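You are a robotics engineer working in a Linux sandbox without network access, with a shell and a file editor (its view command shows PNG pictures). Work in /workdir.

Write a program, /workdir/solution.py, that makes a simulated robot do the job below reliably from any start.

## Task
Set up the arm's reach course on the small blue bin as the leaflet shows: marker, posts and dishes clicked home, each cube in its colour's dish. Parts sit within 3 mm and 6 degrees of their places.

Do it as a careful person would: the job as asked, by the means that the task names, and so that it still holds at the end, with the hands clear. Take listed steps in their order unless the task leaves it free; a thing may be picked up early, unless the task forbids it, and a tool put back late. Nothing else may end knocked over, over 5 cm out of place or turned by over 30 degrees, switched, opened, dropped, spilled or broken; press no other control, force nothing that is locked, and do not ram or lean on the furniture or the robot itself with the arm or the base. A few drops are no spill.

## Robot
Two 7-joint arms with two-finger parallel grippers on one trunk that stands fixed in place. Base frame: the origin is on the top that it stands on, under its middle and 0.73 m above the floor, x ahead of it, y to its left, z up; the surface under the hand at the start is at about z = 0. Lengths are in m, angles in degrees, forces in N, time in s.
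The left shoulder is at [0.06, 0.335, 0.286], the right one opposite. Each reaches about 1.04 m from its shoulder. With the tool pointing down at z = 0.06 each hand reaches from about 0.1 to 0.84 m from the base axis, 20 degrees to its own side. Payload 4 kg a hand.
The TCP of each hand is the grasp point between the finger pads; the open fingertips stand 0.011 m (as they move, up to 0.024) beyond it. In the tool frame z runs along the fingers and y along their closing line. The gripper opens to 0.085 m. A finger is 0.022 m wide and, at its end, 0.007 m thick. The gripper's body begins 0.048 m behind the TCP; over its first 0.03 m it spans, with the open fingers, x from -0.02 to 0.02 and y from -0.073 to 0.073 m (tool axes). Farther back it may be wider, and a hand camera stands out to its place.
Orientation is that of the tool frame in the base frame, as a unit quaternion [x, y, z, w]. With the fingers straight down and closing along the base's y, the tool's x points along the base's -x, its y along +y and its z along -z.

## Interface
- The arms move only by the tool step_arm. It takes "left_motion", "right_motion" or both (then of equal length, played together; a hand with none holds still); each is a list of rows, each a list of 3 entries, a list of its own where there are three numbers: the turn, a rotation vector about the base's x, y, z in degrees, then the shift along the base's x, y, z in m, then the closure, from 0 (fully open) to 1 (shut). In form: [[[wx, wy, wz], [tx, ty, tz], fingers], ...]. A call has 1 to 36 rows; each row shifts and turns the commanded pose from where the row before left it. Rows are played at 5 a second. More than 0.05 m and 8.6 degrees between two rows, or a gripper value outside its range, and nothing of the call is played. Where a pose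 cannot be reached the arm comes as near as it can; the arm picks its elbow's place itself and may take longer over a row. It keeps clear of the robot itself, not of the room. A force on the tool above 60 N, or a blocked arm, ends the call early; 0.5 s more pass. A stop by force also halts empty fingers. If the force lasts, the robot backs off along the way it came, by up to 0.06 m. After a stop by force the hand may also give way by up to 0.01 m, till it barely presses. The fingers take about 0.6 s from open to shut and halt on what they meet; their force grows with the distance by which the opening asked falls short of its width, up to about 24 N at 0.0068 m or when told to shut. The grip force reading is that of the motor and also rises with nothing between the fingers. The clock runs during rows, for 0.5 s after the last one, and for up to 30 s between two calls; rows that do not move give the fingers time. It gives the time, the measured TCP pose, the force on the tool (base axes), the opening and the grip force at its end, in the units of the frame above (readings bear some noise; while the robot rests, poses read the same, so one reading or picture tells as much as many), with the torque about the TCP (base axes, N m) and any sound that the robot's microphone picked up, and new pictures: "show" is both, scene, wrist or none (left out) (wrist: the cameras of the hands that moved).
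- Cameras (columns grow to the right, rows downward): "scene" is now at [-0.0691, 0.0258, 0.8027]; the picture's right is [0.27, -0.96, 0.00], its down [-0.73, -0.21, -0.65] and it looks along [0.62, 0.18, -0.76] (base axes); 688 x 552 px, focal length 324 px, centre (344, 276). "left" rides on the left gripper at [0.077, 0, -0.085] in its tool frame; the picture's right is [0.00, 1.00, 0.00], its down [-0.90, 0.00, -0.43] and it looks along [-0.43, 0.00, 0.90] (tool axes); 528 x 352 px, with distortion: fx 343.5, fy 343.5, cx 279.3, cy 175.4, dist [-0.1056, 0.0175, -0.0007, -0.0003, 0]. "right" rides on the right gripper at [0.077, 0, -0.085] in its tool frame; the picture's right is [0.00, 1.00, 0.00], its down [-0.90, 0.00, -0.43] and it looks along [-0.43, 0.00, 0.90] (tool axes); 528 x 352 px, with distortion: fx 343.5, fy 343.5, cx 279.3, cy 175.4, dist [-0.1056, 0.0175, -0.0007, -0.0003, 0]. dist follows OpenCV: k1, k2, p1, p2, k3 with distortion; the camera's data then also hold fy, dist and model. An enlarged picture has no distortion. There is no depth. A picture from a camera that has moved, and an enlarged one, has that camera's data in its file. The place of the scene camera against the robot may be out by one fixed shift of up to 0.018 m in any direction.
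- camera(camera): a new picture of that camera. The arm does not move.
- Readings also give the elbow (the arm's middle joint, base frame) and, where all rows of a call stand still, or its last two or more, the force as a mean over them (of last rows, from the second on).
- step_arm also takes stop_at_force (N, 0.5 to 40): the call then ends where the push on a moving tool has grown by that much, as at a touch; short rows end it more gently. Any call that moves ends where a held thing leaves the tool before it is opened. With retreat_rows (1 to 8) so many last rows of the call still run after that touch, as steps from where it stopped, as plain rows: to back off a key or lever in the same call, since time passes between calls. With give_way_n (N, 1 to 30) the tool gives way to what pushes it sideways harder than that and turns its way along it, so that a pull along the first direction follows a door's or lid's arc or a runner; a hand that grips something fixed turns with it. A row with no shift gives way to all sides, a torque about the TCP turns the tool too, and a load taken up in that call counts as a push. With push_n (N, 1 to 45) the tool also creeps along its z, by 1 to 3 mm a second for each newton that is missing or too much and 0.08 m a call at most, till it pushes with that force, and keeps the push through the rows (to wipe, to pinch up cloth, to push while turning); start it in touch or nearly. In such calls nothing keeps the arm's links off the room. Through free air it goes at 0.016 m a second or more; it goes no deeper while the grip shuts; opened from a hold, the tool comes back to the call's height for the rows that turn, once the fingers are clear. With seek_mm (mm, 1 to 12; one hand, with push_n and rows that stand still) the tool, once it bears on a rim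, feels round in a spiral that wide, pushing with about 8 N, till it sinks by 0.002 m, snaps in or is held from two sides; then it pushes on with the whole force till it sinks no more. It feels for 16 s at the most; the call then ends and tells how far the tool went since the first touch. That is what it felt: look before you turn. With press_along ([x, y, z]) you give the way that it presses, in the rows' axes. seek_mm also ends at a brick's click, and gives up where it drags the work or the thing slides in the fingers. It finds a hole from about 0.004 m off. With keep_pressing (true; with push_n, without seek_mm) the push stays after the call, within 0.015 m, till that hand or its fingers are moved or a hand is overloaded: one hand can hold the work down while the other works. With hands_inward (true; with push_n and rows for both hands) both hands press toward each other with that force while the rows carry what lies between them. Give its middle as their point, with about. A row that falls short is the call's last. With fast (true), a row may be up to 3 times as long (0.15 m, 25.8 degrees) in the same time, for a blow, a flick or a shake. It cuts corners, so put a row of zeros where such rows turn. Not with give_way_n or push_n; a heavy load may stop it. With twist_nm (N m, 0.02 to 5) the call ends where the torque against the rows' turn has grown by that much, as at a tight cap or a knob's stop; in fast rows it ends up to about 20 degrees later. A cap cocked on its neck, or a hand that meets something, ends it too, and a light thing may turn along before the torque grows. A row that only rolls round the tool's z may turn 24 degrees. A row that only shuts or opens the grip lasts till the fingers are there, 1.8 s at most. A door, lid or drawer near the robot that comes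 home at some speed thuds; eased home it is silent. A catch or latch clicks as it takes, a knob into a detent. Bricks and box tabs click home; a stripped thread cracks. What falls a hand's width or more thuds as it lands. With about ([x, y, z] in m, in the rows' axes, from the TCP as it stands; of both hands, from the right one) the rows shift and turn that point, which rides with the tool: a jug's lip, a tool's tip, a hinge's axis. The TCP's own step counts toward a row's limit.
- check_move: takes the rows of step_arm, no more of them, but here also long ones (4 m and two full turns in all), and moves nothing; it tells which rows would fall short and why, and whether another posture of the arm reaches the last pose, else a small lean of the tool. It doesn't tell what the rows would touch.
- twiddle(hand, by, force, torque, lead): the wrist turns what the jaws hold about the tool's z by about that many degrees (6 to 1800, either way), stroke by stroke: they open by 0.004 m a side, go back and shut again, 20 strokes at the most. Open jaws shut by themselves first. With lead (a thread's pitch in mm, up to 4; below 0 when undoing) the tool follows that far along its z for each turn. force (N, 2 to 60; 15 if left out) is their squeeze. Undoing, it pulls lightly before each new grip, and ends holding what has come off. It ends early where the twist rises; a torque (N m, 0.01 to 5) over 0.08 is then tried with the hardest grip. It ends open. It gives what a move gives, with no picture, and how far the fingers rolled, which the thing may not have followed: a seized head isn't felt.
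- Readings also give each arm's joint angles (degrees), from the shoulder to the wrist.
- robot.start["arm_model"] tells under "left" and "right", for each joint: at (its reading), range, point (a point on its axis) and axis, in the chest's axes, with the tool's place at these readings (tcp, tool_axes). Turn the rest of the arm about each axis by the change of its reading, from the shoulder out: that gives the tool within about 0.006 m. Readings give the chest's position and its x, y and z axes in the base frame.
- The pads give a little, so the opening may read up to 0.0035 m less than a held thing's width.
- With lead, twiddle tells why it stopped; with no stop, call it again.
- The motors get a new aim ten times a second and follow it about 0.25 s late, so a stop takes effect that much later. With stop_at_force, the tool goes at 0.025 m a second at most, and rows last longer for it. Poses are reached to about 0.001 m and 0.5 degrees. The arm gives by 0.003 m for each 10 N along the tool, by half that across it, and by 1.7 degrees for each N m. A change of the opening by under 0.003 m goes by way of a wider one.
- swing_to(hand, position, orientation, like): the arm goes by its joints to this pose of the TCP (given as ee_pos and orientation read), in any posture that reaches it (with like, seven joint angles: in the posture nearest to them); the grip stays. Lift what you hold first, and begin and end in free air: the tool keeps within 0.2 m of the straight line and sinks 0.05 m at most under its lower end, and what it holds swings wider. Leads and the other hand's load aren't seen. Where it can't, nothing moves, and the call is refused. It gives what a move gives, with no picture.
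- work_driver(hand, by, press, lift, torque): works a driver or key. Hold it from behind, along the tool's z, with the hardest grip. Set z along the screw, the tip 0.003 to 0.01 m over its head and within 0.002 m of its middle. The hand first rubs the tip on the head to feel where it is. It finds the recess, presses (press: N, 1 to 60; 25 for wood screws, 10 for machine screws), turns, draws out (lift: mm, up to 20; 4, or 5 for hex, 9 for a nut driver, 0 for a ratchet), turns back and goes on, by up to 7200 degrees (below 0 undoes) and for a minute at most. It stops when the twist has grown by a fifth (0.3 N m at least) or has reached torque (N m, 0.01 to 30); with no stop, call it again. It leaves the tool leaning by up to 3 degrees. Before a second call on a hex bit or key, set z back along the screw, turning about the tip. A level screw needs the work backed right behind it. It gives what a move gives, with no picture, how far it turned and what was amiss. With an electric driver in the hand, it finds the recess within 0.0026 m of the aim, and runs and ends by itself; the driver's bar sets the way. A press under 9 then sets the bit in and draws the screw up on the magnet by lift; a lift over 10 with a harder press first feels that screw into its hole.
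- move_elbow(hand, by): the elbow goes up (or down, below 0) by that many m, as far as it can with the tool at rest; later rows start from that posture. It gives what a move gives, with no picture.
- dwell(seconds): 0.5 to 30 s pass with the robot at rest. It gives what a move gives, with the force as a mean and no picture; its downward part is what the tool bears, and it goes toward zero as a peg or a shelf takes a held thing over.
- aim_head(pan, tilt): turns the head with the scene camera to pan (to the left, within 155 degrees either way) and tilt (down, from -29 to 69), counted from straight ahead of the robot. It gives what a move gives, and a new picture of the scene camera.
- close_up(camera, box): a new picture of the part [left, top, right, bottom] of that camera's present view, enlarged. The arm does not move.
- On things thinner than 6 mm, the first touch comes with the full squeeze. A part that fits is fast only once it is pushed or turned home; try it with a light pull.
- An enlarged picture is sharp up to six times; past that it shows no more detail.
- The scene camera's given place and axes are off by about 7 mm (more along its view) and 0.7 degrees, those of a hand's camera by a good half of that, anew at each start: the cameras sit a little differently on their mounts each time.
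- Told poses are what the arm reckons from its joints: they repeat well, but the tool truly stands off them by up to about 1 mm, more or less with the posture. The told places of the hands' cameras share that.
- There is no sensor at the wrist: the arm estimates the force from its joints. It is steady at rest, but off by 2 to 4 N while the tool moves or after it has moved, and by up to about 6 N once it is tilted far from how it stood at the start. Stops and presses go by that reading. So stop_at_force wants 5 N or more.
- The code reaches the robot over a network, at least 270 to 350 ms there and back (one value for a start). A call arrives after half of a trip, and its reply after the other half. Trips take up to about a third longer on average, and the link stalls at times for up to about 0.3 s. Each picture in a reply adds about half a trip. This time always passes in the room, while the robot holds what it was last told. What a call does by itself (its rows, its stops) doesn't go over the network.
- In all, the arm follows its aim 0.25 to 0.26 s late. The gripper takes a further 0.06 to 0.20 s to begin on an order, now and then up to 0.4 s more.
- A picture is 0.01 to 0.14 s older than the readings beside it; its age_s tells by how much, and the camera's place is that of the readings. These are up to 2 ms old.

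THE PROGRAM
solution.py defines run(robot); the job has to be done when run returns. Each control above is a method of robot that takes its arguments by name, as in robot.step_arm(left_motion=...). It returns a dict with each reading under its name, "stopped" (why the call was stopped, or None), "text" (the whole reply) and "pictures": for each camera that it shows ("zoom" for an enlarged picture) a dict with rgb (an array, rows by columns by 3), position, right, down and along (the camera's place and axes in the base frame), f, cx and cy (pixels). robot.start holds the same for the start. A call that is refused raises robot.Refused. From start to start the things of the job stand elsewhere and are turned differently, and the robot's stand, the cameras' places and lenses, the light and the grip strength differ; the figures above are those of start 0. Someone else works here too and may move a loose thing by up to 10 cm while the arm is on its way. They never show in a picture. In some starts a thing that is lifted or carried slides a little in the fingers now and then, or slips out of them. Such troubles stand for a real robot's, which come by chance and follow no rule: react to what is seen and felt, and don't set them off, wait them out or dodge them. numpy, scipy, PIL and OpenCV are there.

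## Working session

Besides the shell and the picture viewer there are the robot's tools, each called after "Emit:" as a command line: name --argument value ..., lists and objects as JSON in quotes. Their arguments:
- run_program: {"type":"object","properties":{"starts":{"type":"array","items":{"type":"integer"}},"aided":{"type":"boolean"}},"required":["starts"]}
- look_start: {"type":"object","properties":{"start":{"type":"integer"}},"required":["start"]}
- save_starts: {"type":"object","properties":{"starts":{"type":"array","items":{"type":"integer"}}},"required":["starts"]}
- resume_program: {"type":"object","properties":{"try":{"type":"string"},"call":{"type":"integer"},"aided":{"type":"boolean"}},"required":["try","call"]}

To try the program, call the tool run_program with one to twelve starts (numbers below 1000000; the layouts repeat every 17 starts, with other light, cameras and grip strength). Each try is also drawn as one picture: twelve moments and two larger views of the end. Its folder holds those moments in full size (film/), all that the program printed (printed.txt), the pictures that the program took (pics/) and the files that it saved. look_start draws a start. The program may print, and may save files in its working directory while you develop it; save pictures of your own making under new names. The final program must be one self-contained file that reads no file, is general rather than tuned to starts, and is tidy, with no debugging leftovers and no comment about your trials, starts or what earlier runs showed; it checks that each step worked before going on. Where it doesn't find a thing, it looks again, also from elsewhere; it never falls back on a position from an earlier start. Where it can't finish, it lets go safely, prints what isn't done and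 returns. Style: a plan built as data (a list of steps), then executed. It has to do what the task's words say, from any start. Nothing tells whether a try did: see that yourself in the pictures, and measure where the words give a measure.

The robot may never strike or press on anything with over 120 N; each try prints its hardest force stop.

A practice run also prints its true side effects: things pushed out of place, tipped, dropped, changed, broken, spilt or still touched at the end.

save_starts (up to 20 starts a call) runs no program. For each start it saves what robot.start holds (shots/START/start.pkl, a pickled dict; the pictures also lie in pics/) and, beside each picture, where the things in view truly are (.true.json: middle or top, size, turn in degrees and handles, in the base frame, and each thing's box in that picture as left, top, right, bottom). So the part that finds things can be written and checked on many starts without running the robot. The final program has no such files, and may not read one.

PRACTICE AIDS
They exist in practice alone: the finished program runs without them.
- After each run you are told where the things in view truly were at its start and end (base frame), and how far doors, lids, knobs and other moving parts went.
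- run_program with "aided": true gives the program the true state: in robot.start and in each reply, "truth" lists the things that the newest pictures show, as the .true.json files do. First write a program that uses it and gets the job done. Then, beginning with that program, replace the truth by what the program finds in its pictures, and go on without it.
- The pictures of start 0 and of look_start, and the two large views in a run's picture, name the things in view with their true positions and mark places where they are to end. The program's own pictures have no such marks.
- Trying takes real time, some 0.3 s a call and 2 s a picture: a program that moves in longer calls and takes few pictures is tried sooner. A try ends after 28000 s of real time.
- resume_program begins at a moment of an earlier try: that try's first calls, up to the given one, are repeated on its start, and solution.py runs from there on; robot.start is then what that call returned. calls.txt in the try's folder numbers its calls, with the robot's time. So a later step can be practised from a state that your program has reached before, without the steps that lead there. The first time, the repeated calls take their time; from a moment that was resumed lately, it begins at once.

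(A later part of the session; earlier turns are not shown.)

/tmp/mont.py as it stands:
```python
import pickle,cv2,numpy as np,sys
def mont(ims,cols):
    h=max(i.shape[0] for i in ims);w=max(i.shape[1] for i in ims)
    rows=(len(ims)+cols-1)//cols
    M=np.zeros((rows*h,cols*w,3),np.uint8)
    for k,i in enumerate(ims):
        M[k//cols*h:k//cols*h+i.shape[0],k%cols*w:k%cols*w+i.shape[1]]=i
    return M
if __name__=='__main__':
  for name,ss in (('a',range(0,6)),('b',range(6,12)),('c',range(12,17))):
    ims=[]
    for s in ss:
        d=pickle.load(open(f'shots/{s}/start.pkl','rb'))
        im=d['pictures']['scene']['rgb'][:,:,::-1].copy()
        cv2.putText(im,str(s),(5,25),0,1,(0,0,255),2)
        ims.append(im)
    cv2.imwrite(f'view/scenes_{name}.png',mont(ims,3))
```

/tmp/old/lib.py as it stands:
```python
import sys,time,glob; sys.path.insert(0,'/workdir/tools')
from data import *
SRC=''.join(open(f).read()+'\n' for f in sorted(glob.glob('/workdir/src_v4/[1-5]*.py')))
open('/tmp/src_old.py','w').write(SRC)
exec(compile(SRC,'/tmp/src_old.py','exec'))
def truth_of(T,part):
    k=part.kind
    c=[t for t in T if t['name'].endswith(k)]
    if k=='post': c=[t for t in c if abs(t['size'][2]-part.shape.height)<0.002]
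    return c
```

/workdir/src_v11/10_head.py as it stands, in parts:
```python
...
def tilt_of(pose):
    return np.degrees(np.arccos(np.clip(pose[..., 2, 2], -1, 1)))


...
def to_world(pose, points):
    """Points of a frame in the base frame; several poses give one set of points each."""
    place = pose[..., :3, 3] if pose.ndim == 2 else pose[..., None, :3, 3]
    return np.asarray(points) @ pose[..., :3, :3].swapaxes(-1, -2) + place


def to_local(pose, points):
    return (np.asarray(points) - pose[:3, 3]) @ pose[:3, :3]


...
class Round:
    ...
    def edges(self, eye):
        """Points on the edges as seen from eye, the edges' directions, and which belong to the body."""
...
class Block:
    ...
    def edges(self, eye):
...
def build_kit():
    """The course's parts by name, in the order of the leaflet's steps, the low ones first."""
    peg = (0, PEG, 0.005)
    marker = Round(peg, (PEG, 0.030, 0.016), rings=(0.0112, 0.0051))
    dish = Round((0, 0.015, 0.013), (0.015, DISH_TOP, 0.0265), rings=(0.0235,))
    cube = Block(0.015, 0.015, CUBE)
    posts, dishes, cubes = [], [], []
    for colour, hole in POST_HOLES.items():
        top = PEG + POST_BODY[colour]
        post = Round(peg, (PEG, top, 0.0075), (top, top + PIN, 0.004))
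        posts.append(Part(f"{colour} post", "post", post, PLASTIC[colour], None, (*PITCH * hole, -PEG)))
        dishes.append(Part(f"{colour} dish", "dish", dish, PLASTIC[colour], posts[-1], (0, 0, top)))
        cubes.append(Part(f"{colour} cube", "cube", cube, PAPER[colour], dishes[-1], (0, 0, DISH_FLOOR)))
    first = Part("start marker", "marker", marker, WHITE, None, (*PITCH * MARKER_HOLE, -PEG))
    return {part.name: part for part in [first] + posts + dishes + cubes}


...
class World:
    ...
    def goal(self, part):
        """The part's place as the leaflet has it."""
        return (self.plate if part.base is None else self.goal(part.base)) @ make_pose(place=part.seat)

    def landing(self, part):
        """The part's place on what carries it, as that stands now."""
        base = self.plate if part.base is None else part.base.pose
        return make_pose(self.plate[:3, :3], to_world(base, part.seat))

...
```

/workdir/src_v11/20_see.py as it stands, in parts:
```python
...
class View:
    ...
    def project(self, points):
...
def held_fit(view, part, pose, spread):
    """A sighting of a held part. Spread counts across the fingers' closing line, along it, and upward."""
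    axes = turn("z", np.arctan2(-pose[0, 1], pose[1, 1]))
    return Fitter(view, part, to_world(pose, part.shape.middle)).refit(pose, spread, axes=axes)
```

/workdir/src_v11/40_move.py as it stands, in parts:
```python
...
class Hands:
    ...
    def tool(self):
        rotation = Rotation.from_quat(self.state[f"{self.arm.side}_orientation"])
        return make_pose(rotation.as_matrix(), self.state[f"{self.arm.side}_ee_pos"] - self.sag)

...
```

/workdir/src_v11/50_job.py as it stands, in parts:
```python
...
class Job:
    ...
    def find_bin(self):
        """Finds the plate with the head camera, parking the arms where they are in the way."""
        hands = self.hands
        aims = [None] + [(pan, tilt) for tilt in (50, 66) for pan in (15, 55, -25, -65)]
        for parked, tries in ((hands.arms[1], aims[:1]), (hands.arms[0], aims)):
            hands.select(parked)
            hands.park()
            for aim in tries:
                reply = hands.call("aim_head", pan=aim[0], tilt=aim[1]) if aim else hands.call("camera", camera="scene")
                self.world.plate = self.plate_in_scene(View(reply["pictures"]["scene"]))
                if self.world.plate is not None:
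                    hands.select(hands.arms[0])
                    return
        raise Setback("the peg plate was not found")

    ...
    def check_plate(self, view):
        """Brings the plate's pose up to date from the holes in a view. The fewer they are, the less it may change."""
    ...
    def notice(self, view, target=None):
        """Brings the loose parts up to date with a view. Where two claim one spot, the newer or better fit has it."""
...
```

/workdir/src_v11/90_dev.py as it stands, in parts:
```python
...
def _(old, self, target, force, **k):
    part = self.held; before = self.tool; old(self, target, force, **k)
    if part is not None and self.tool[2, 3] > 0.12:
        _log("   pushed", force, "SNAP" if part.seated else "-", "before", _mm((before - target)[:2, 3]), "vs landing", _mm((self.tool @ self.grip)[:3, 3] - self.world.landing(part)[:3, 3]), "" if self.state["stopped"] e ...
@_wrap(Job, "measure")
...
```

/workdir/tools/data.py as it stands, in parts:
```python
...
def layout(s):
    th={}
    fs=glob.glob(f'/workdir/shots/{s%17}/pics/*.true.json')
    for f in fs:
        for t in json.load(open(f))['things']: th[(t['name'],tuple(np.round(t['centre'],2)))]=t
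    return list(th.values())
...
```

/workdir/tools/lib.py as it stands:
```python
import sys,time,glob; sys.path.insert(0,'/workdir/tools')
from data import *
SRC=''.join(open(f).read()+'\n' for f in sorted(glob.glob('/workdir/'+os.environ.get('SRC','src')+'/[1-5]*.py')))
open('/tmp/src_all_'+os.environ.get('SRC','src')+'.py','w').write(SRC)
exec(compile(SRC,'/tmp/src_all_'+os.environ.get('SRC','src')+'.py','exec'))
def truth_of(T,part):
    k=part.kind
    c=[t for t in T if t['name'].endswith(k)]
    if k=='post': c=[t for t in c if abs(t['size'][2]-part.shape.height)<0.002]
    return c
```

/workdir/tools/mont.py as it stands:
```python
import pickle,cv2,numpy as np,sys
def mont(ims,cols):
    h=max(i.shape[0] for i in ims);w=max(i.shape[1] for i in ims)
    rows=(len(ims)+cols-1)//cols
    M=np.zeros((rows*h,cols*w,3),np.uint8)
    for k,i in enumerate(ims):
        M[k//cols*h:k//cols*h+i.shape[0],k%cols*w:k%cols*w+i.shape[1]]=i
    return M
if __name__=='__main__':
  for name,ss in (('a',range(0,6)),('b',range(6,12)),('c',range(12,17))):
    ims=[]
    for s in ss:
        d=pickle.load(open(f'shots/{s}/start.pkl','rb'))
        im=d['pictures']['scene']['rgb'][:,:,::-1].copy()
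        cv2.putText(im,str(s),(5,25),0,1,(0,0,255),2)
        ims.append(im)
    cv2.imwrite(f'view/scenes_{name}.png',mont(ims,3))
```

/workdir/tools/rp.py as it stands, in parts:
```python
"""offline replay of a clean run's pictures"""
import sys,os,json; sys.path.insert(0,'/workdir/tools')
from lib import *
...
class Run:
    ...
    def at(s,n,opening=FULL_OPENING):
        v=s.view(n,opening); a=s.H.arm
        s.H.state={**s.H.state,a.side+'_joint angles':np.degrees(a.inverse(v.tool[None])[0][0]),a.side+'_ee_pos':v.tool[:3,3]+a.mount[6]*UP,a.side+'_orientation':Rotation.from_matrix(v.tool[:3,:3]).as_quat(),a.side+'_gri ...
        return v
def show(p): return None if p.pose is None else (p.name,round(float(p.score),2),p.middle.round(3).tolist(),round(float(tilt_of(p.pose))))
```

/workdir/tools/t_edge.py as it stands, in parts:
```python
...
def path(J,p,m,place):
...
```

View /workdir/view/a.png

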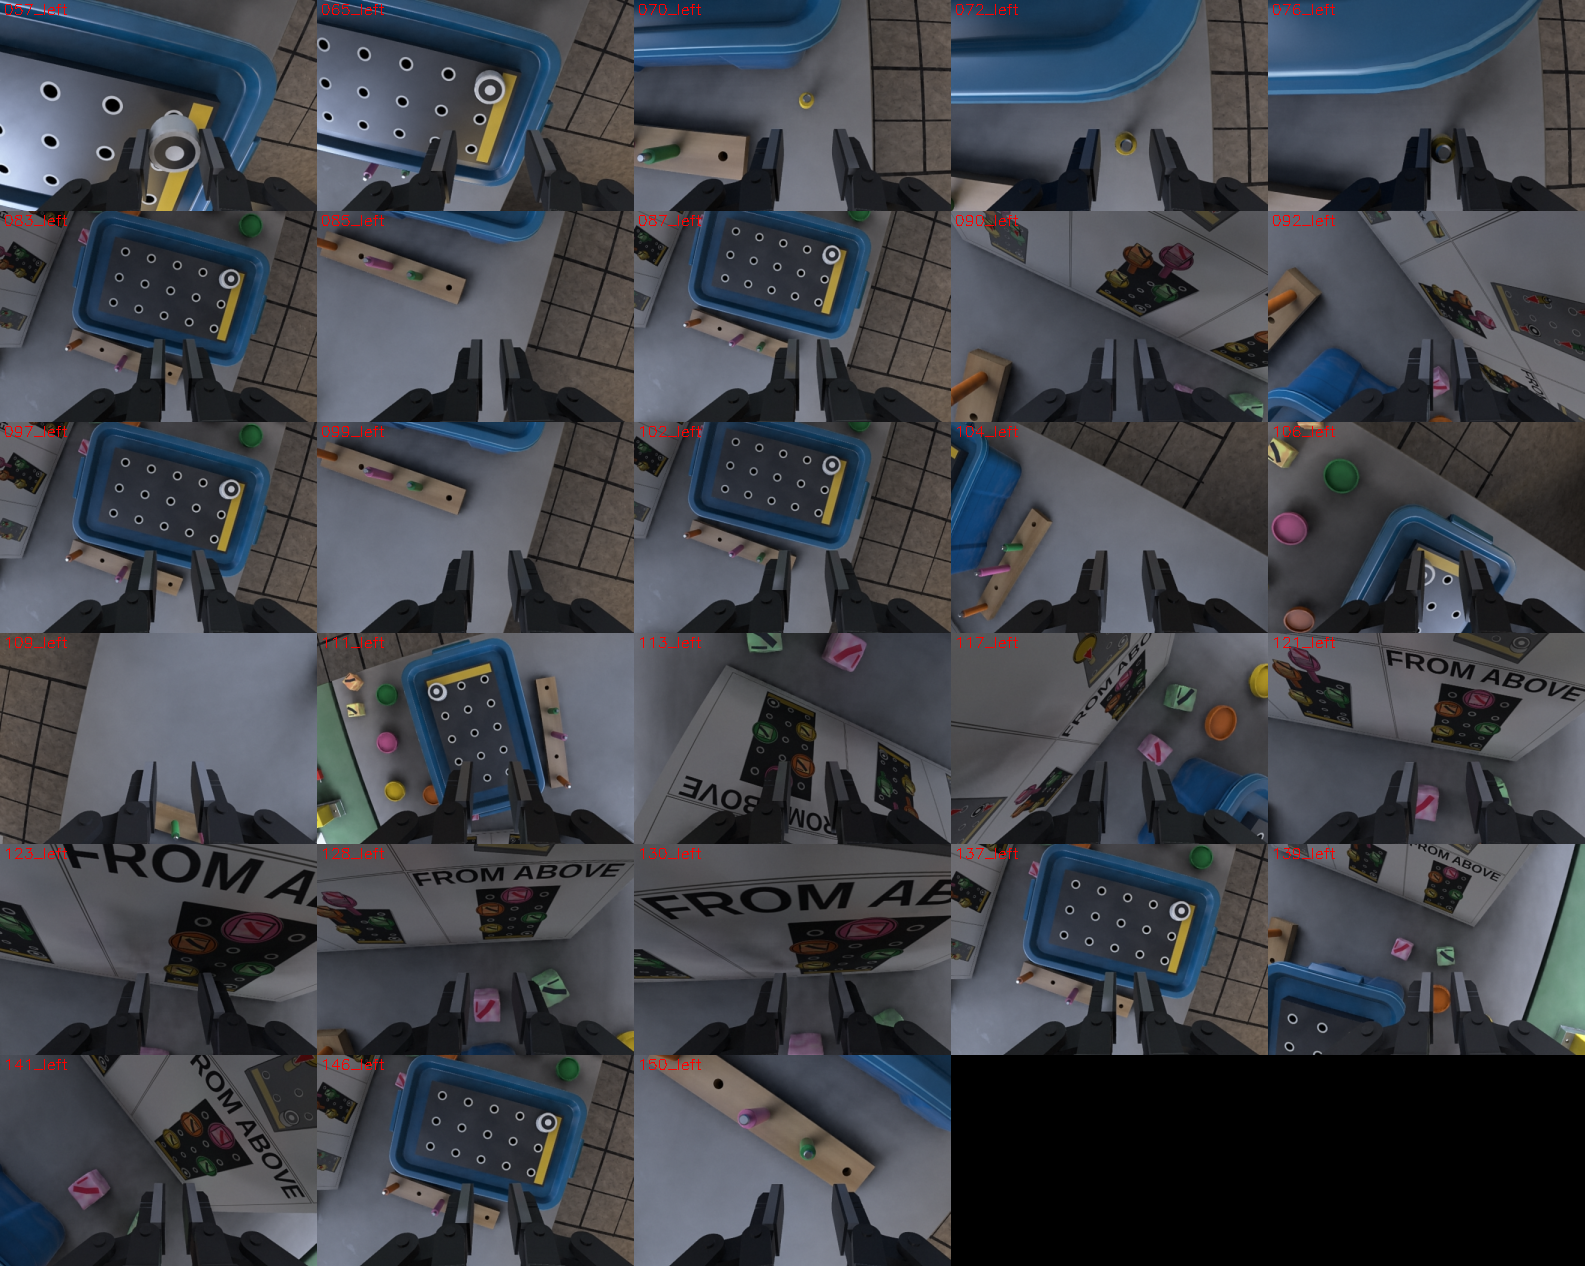

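View /workdir/view/b.png

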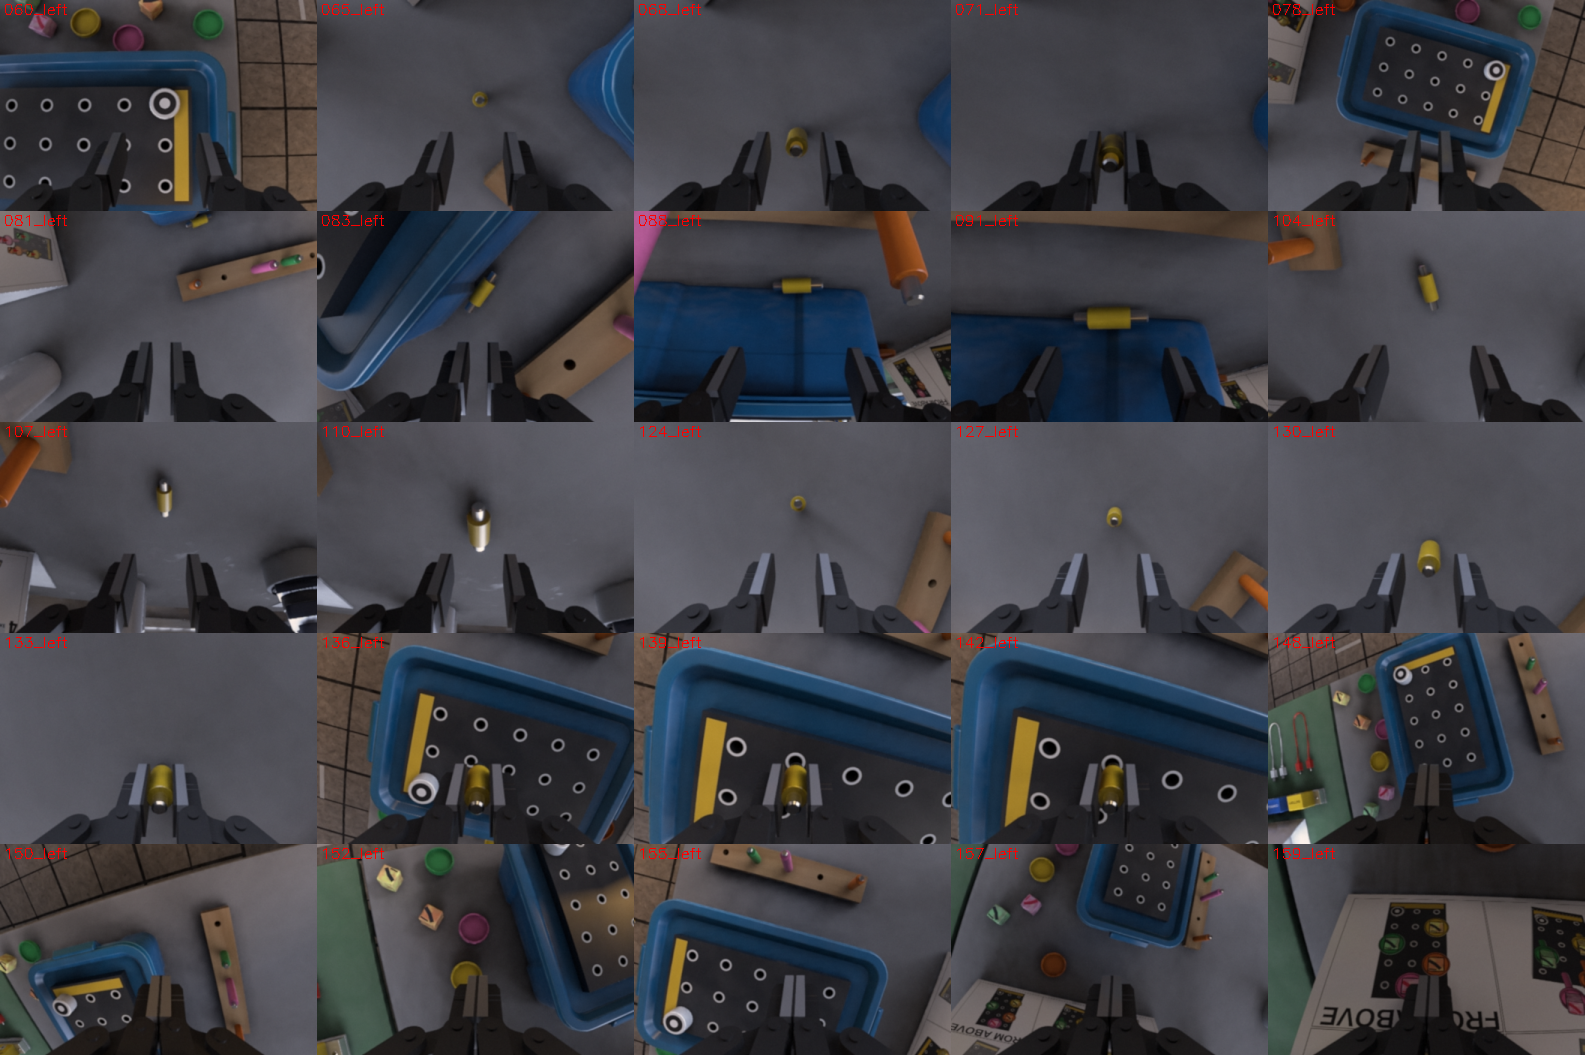

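```bash
cd /workdir && sed -n '/^class Fitter/,$p' src/20_see.py; sed -n 100,116p runs/031_start423/calls.txt | tr '\n' ';'; echo; sed -n 55,62p runs/031_start408/calls.txt | tr '\n' ';'
```

```text
class Fitter:
    """Fits a part's shape to a view: by its colour's outline first, then by the edges."""

    # Brightness and two colour differences, the latter weighted up since shadows have none.
    CHANNELS = np.float32([[0.33, 0.34, 0.33], [1.2, -1.2, 0], [0.6, 0.6, -1.2]])
    # From coarse to fine: how far to each side of the outline the picture is probed, and the weight of the edges.
    STAGES = ((0.006, 0), (0.004, 0), (0.0025, 0.5), (0.0015, 1), (0.001, 1), (0.0006, 1))

    def __init__(self, view, part, near, obstacles=()):
        self.view, self.part, self.obstacles = view, part, obstacles
        self.scale = view.scale(near)
        self.like = np.float32(view.mask(part.colour, self.scale))
        self.channels = blur(view.rgb @ self.CHANNELS.T, 0.7)
        self.random = np.random.default_rng(0)

    def outline(self, pose):
        """The visible edge points, their normals in the picture, and which lie on the body's rim.

        Points that crowd together in the picture, as on a face seen edge-on, count once.
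        """
        shape, view = self.part.shape, self.view
        eye = to_local(pose, view.eye)
        points, directions, body = shape.edges(eye)
        pixels = view.project(to_world(pose, points))
        along = unit(view.project(to_world(pose, points + 1e-4 * directions)) - pixels)
        normals = along[:, ::-1] * (1, -1)
        normals *= np.where(((pixels - pixels[body].mean(0)) * normals).sum(1) < 0, -1, 1)[:, None]
        inset = (normals @ pixels[body].T).max(1) - (normals * pixels).sum(1)
        seen = np.flatnonzero(~hidden([Obstacle(shape, np.eye(4), 0, False)], points, eye, 0.0001) & view.shows(pixels))
        seen = seen[np.unique(np.round(pixels[seen] / (0.0022 * self.scale)) @ (1, 1e4), return_index=True)[1]]
        return Outline(points[seen], normals[seen], (body & (inset < 0.0004 * self.scale))[seen])

    def uncovered(self, pose):
        outline = self.outline(pose)
        if not self.obstacles or not len(outline.points):
            return outline
        clear = ~hidden(self.obstacles, to_world(pose, outline.points), self.view.eye, 0.0015)
        return Outline(*(values[clear] for values in outline))

    def contrast(self, pixels, normals, step):
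        ahead, behind = (sample(self.channels, pixels + sign * step * normals) for sign in (1, -1))
        return np.linalg.norm(ahead - behind, axis=-1) / (ahead[..., 0] + behind[..., 0] + 30) * 2

    def colour_step(self, pixels, outline, step):
        """The mean likeness just inside the body's rim, and just outside it."""
        pixels, normals = pixels[..., outline.rim, :], outline.normals[outline.rim]
        inward = min(step, 0.6 * self.part.shape.radius * self.scale)
        return [sample(self.like, pixels + np.multiply.outer(np.array([0.4, 1.0]) * far, normals).reshape(
            (2,) + (1,) * (pixels.ndim - 2) + normals.shape)).mean((0, -1)) for far in (-inward, step)]

    def tint(self, pixels):
        """How clearly the pixels have the part's hue rather than another of the kit. Very bright ones don't tell."""
        colour, palette = self.part.colour, (PAPER if self.part.kind == "cube" else PLASTIC).values()
        if colour not in palette:
            return 1.0
        hsv = cv2.cvtColor(sample(self.view.rgb, pixels), cv2.COLOR_RGB2HSV)
        telling = (np.any([likeness(hsv, other) > 0.3 for other in palette], 0)
                   & (sample(self.view.exposure, pixels) < 220) & self.view.shows(pixels))
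        if not telling.any():
            return 0.5
        off = {other: np.median(hue_gap(hsv[telling][:, 0], other)) for other in palette}
        lead = -off.pop(colour) + min(off.values())
        return 0.5 + np.clip(lead / 20, -0.5, 0.5) * ramp(telling.mean(), 0.005, 0.04)

    def end_marks(self, pose):
        """How clearly the edges show that tell a pegged part's ends apart: its peg and the rings on its top."""
        points, normals, _ = self.uncovered(pose)
        telling = (np.hypot(*points.T[:2]) < self.part.shape.radius - 0.001) & (points[:, 2] <= self.part.shape.high)
        if not telling.any():
            return 0.0
        contrast = self.contrast(self.view.project(to_world(pose, points[telling])), normals[telling], 1)
        return (contrast / (contrast + 0.15)).sum() / (telling.sum() + 3)

    def refit(self, start, spread, **frame):
        """Like fit, but a pose close to start holds unless one farther off is clearly better."""
        close = self.fit(start, np.array(spread) / 3, self.STAGES[3:], **frame)
        far = close if close.score > 0.9 else self.fit(start, spread, self.STAGES, **frame)
        return far if far.score > close.score + 0.05 else close

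    def fit(self, start, spread, stages, axes=np.eye(3), pivot=None):
        """The best pose near start. Spread is how far it may be off: shifts (m), then turns (degrees)."""
        pivot = self.part.shape.middle if pivot is None else pivot
        spread = np.array(spread) * np.repeat([1, np.pi / 180], 3)
        basis = np.diag(spread)[spread > 0]

        def posed(values):
            change = np.atleast_2d(values) @ basis
            rotations = Rotation.from_rotvec(change[:, 3:] @ axes.T).as_matrix() @ start[:3, :3]
            return make_pose(rotations, to_world(start, pivot) + change[:, :3] @ axes.T - rotations @ pivot)

        values, scatter = np.zeros(len(basis)), np.eye(len(basis))
        for step, edge_weight in stages:
            outline = (self.outline if step > 0.003 else self.uncovered)(posed(values)[0])
            if outline.rim.sum() < 8:
                return Sighting(start)
            trials = self.random.multivariate_normal(values, scatter, 70 * len(basis))
            pixels = self.view.project(to_world(posed(trials), outline.points))
            inside, outside = self.colour_step(pixels, outline, max(step, 0.0012) * self.scale + 1)
            scores = inside - outside
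            if edge_weight:
                contrast = self.contrast(pixels, outline.normals, max(0.6 * step * self.scale, 1))
                scores = scores + edge_weight * (contrast / (contrast + 0.15)).mean(1)
            if step == 0.004 and scores.max() < 0.2:
                return Sighting(start)
            best = trials[np.argsort(0.003 * (trials ** 2).sum(1) - scores)[:7 * len(basis)]]
            values, scatter = best.mean(0), 1.3 * np.cov(best.T) + 0.08 * scatter

        for reach in (0.0010, 0.0007, 0.0005):
            outline = self.uncovered(posed(values)[0])
            if outline.rim.sum() < 8:
                return Sighting(start)
            pixels = self.view.project(to_world(posed(np.vstack([values, values + 1e-3 * np.eye(len(basis))])),
                                                outline.points))
            slopes = ((pixels[1:] - pixels[0]) * outline.normals).sum(-1).T / 1e-3
            offsets, strength = self.nearest_edges(pixels[0], outline.normals, reach * self.scale + 1.5)
            noise = 0.0002 * self.scale + 0.3
            change = np.zeros(len(basis))
            for _ in range(5):
                weights = strength / (1 + ((offsets - slopes @ change) / noise) ** 2) / (2 * noise ** 2)
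                change = np.linalg.solve(slopes.T * weights @ slopes + np.eye(len(basis)),
                                         slopes.T * weights @ offsets - values)
            values = values + change
        tolerance = (0.0009 if self.part.kind in ("cube", "holder") else 0.0004) * self.scale + 0.6
        support = np.mean(strength * (np.abs(offsets - slopes @ change) < tolerance))
        pose = posed(values)[0]
        rim, normals = pixels[0][outline.rim], outline.normals[outline.rim]
        middle = self.view.project(to_world(pose, self.part.shape.middle))
        inside = np.mean([sample(self.like, rim + share * (middle - rim)) for share in (0.2, 0.4, 0.65)], 0)
        outside = np.mean([sample(self.like, rim + (far * self.scale + 1.5) * normals) for far in (0.002, 0.005)], 0)
        ending = ramp(outside / (inside.mean() + 1e-6), 0.7, 0.3).mean()
        share = len(outline.points) / max(len(self.outline(pose).points), 1)
        whole = self.view.shows(self.view.project(to_world(pose, self.part.shape.edges(UP)[0]))).mean()
        tint = self.tint(np.linspace(rim, middle[None], 14)[1:-2])
        score = support * ramp(inside.mean(), -0.1, 0.7) * ramp(share * whole, 0.2, 0.5) * ramp(tint, 0.2, 0.45)
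        alone = ramp(share * whole, 0.3, 0.75) * ramp(ending, 0.4, 0.85) * ramp(tint, 0.2, 0.7)
        return Sighting(pose, score, alone, tint)

    def nearest_edges(self, pixels, normals, reach):
        """For each pixel the offset of the clearest edge along its normal, and how clear that is (0 to 1)."""
        steps = np.linspace(-reach, reach, 21)
        probes = pixels[:, None] + steps[:, None] * normals[:, None]
        ahead, behind = (sample(self.channels, probes + sign * normals[:, None]) for sign in (1, -1))
        profile = np.linalg.norm(ahead - behind, axis=-1)
        before, middle, after = profile[:, :-2], profile[:, 1:-1], profile[:, 2:]
        crest = np.sqrt(middle) * (middle >= before) * (middle >= after) * (1 - 0.5 * (steps[1:-1] / reach) ** 2)
        pick = np.arange(len(pixels)), crest.argmax(1)
        fine = (before - after)[pick] / np.minimum(2 * (before - 2 * middle + after)[pick], -1e-6)
        contrast = 2 * middle[pick] / ((ahead + behind)[:, 1:-1, 0][pick] + 30)
        offsets = steps[1:-1][pick[1]] + np.clip(fine, -0.5, 0.5) * (steps[1] - steps[0])
        return offsets, ramp(contrast, 0.03, 0.10) * (crest[pick] > 0)


def resting_pose(shape, rotation, footing):
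    """The pose of a shape that touches the floor in this orientation, with its middle over a footing on it."""
    height = -((shape.edges(UP)[0] - shape.middle) @ rotation[2]).min()
    return make_pose(rotation, footing + height * UP - rotation @ shape.middle)


def tilted(tilts, step):
    """Rotations that tilt a thing by each of the angles toward every side, step apart (degrees)."""
    return [turn("z", np.radians(side)) @ turn("y", np.radians(tilt))
            for tilt in tilts for side in range(0, 360 if tilt % 180 else 1, step)]


def stance_rotations(part, stance):
    """The orientations from which a part is fitted that is "upright", "lying" or "propped" on something."""
    if stance == "lying":
        return tilted(LYING[part.kind], 45)
    if stance == "propped":
        return tilted({"cube": (0, 28), "post": (70, 110)}.get(part.kind, (0, 25, 65, 115, 155, 180)), 45)
    yaws = {"holder": range(0, 180, 15), "cube": range(0, 90, 30)}.get(part.kind, [0])
    return turn("z", np.radians(yaws))


def freedom(part, pose, propped, shifts, angle):
    """The spread and the axes for fitting a loose part. Unless it is propped, it only slides and turns on the level."""
    symmetric = isinstance(part.shape, Round)
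    if propped:
        return dict(spread=(*shifts, angle, angle, 0 if symmetric else angle), axes=pose[:3, :3])
    spins = symmetric and abs(pose[2, 2]) > 0.99
    return dict(spread=(*shifts[:2], 0, 0, 0, 0 if spins else angle), axes=turn("z", yaw_of(pose)))


def colour_patches(fitter, world):
    """The pixels where a part's colour gathers, but for those on the known things of that colour."""
    view, part, colour = fitter.view, fitter.part, fitter.part.name.split()[0]
    size = min(part.shape.radius, 0.02) * fitter.scale
    like = fitter.like * view.free
    pixels = peaks(blur(like, 0.6 * size) - 0.7 * blur(like, 2.0 * size), 1.5 * size, 0.12, 14)
    twins = [to_world(twin.pose, twin.shape.edges(UP)[0]) for twin in world.parts.values()
             if twin is not part and twin.name.startswith(colour) and (twin.home or twin.score > CERTAIN)]
    for twin in twins + [to_world(world.plate, STRIPE)] * (colour == "yellow"):
        outline = cv2.convexHull(np.float32(view.project(twin)))
        pixels = [pixel for pixel in pixels if cv2.pointPolygonTest(outline, np.float32(pixel), True) < -2]
    return pixels


def footings(fitter, world, pixels, stance):
    """The spots on which a part that shows at one of the pixels may rest."""
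    view, part, holder = fitter.view, fitter.part, fitter.part is world.holder
    for pixel, floor in itertools.product(pixels, (0,) if holder else (0, HOLDER_TOP, LID_FLOOR, PLATE_TOP)):
        sunk = PEG * (part.pegged and stance == "upright" and floor in (HOLDER_TOP, PLATE_TOP))
        height = {"upright": part.shape.middle[2] - sunk, "lying": part.shape.radius, "propped": 0.022}[stance]
        middle = view.on_level(pixel, floor + height)
        if ((holder or floor in world.floors_at(middle)) and world.in_workplace(middle)
                and not hidden(fitter.obstacles, middle, view.eye, 0.006)
                and all(np.linalg.norm(middle - place) > 0.03 for place in part.ruled_out)):
            yield np.append(middle[:2], floor - sunk + 0.005 * (stance == "propped"))


def spot(view, world, part, obstacles):
    """The best sighting of a loose part anywhere in a view, and whether it is propped on something."""
    fitter = Fitter(view, part, view.on_level(view.size / 2, 0.03), obstacles)
    pixels = colour_patches(fitter, world)
    best, best_propped, certain = Sighting(None), False, False
    for stance, trust, tries in (("upright", 1, 5), ("lying", 0.9, 4), ("propped", 0.75, 2 * part.strayed)):
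        propped = stance == "propped"
        spread = ((0.005, 0.04), 8) if part is world.holder else ([0.008 if propped else 0.005] * 3, 20)
        for footing in itertools.islice(footings(fitter, world, pixels, stance), tries):
            if certain or best.score > 0.9 * trust:
                break
            for rotation in stance_rotations(part, stance):
                start = resting_pose(part.shape, rotation, footing)
                seen = fitter.fit(start, stages=Fitter.STAGES, **freedom(part, start, propped, *spread))
                score = seen.score * seen.alone
                if trust * score > best.score:
                    best, best_propped, certain = seen._replace(score=trust * score), propped, score > CERTAIN
    return best, best_propped


def visible_share(view, part, pose, obstacles):
    corners = to_world(pose, part.shape.edges(UP)[0][::3])
    return (view.shows(view.project(corners)) & ~hidden(obstacles, corners, view.eye, 0.002)).mean()


def follow(view, world, part, obstacles):
    """A new sighting of a loose part near its known pose.

    One with a peg may be end for end where it lies, and in a hole or on top of the board where it stands.
    """
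    fitter, floor = Fitter(view, part, part.middle, obstacles), world.floor(part.middle)
    upright = part.pose[2, 2] > 0.9 and not part.propped
    leeway = freedom(part, part.pose, part.propped, [0.004] * 3, 6)
    if upright and floor == PLATE_TOP:
        leeway = dict(spread=(0.002, 0.002, 0.001, 2, 2, 6 * (part.kind == "cube")))
    seen = fitter.refit(part.pose, **leeway)
    if part.pegged and upright:
        sight = (view.eye - part.middle) / (view.eye - part.middle)[2]
        for level, sunk in STANDS:
            rise = level - sunk - part.pose[2, 3]
            if 0.003 < abs(rise) < 0.02 and level in world.floors_at(part.middle + rise * sight):
                other = fitter.refit(shifted(seen.pose, (level - sunk - seen.pose[2, 3]) * sight), **leeway)
                seen = other if other.score > seen.score + 0.02 else seen
    if part.pegged and abs(part.pose[2, 2]) < 0.5:
        lead = fitter.end_marks(seen.pose) - fitter.end_marks(part.flipped(seen.pose))
        if -lead > part.lead + 0.02:
            return seen._replace(pose=part.flipped(seen.pose), lead=-lead)
        return seen._replace(lead=lead)
    return seen


def seated_fit(view, world, part, obstacles):
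    """A sighting of a part at its place, where it can only be off by the play that its seat leaves."""
    start = world.landing(part)
    fitter = Fitter(view, part, start[:3, 3], obstacles)
    if part.pegged:
        return fitter.refit(start, (0.0003, 0.0003, 0, 2.5, 2.5, 0), pivot=PEG * UP)
    start = shifted(start, np.clip((part.pose - start)[:3, 3], -0.005, 0.005) * (1, 1, 0))
    if part.kind == "dish":
        return fitter.refit(start, (0.002, 0.002, 0, 1.5, 1.5, 0), pivot=PIN * UP)
    flat = fitter.refit(start, (0.002, 0.002, 0, 0, 0, 4))
    perched = flat if flat.score > 0.7 else fitter.refit(shifted(start, 0.003 * UP), (0.004, 0.004, 0.002, 8, 8, 6))
    return perched if perched.score > flat.score + 0.15 else flat


def held_fit(view, part, pose, spread):
    """A sighting of a held part. Spread counts across the fingers' closing line, along it, and upward."""
    axes = turn("z", np.arctan2(-pose[0, 1], pose[1, 1]))
    return Fitter(view, part, to_world(pose, part.shape.middle)).refit(pose, spread, axes=axes)
100 255.7 s camera;101 257.9 s step_arm;102 259.4 s step_arm;103 259.7 s camera;104 262.3 s step_arm;105 265.5 s swing_to;106 265.8 s camera;107 270.1 s step_arm;108 270.4 s camera;109 272.0 s step_arm;110 274.8 s step_arm;111 275.1 s camera;112 277.8 s step_arm;113 280.1 s step_arm;114 282.5 s swing_to;115 285.9 s swing_to;116 286.2 s camera;
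55 161.2 s step_arm;56 161.5 s camera;57 164.0 s step_arm;58 165.3 s swing_to;59 166.9 s swing_to;60 168.1 s step_arm;61 170.3 s swing_to;62 170.6 s camera;
```

```bash
cd /workdir && cat > /tmp/a.py <<'E'
import sys; sys.path.insert(0,'/workdir/tools')
from rp import *
A=layout(15); pl=[t for t in A if 'peg plate' in t['name']][0]
R=Run('031_start423',pl['centre'][:2]); W=R.W; J=R.J
p=W.parts['yellow post']; p.last_place=np.array([.25,.02,0])
m=W.parts['start marker']; m.pose=W.goal(m); m.home=m.seated=True; m.score=1
for n,o in ((124,.026),(127,.031),(130,.031)):
    v=R.at(n,o); J.notice(v,p); print(n,show(p),p.lead,p.pose[:3,3].round(4))
v=R.at(133,.0147); s=held_fit(v,p,p.pose,(0.003, 0.001, 0, 0, 0, 0)); print('note',s.score,s.tint,(s.pose-p.pose)[:3,3].round(4))
grip=np.linalg.inv(v.tool)@s.pose; ims=[]
for n in (133,136,139,142):
    v=R.at(n,.0147); 
    if n>133: print(J.check_plate(v))
    pose=v.tool@grip
    s=held_fit(v,p,pose,(0, 0.001, 0.004, 0,0, 0)); s2=held_fit(v,p,pose,(0.003, 0.001, 0.004, 0,8, 0))
    print(n,'vs landing',((pose-W.landing(p))[:3,3]*1000).round(1),'score %.2f'%s.score,((s.pose-pose)[:3,3]*1000).round(1),'tilt',tilt_of(np.linalg.inv(pose)@s.pose).round(1),'free %.2f'%s2.score,((s2.pose-pose)[:3,3]*1000).round(1),tilt_of(np.linalg.inv(pose)@s2.pose).round(1))
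    im=cv2.resize(cv2.imread(R.P[n][0]),None,fx=4,fy=4,interpolation=cv2.INTER_CUBIC)
    for q in v.project(to_world(pose,p.shape.edges(to_local(pose,v.eye))[0])): cv2.circle(im,tuple(np.int32(q*4+1.5).tolist()),1,(0,0,255),-1)
    ims.append(im[640:1300,880:1300])
cv2.imwrite('view/a.png',np.hstack(ims))
E
OMP_NUM_THREADS=1 python3 /tmp/a.py
```

```text
124 ('yellow post', 0.85, [0.25, 0.02, 0.026], 0) 0.0 [0.2499 0.0198 0.    ]
127 ('yellow post', 0.85, [0.25, 0.02, 0.026], 0) 0.0 [0.25   0.0196 0.    ]
130 ('yellow post', 0.85, [0.249, 0.019, 0.026], 0) 0.0 [0.2492 0.0195 0.    ]
note 0.0 0.5 [0. 0. 0.]
133 vs landing [-341.3 -145.9 -121. ] score 0.84 [0.  0.4 0. ] tilt 0.0 free 0.00 [0. 0. 0.] 0.0
True
136 vs landing [ 6.9 11.8 98.9] score 0.00 [0. 0. 0.] tilt 0.0 free 0.90 [-0.1  1.  -0.5] 0.7
True
139 vs landing [-0.1  0.4 21.4] score 0.00 [0. 0. 0.] tilt 0.0 free 0.00 [0. 0. 0.] 0.0
True
142 vs landing [ 1.   1.9 11.7] score 0.74 [-0.3  0.1 -0.3] tilt 0.0 free 0.86 [ 0.1  1.4 -0.5] 1.6
```

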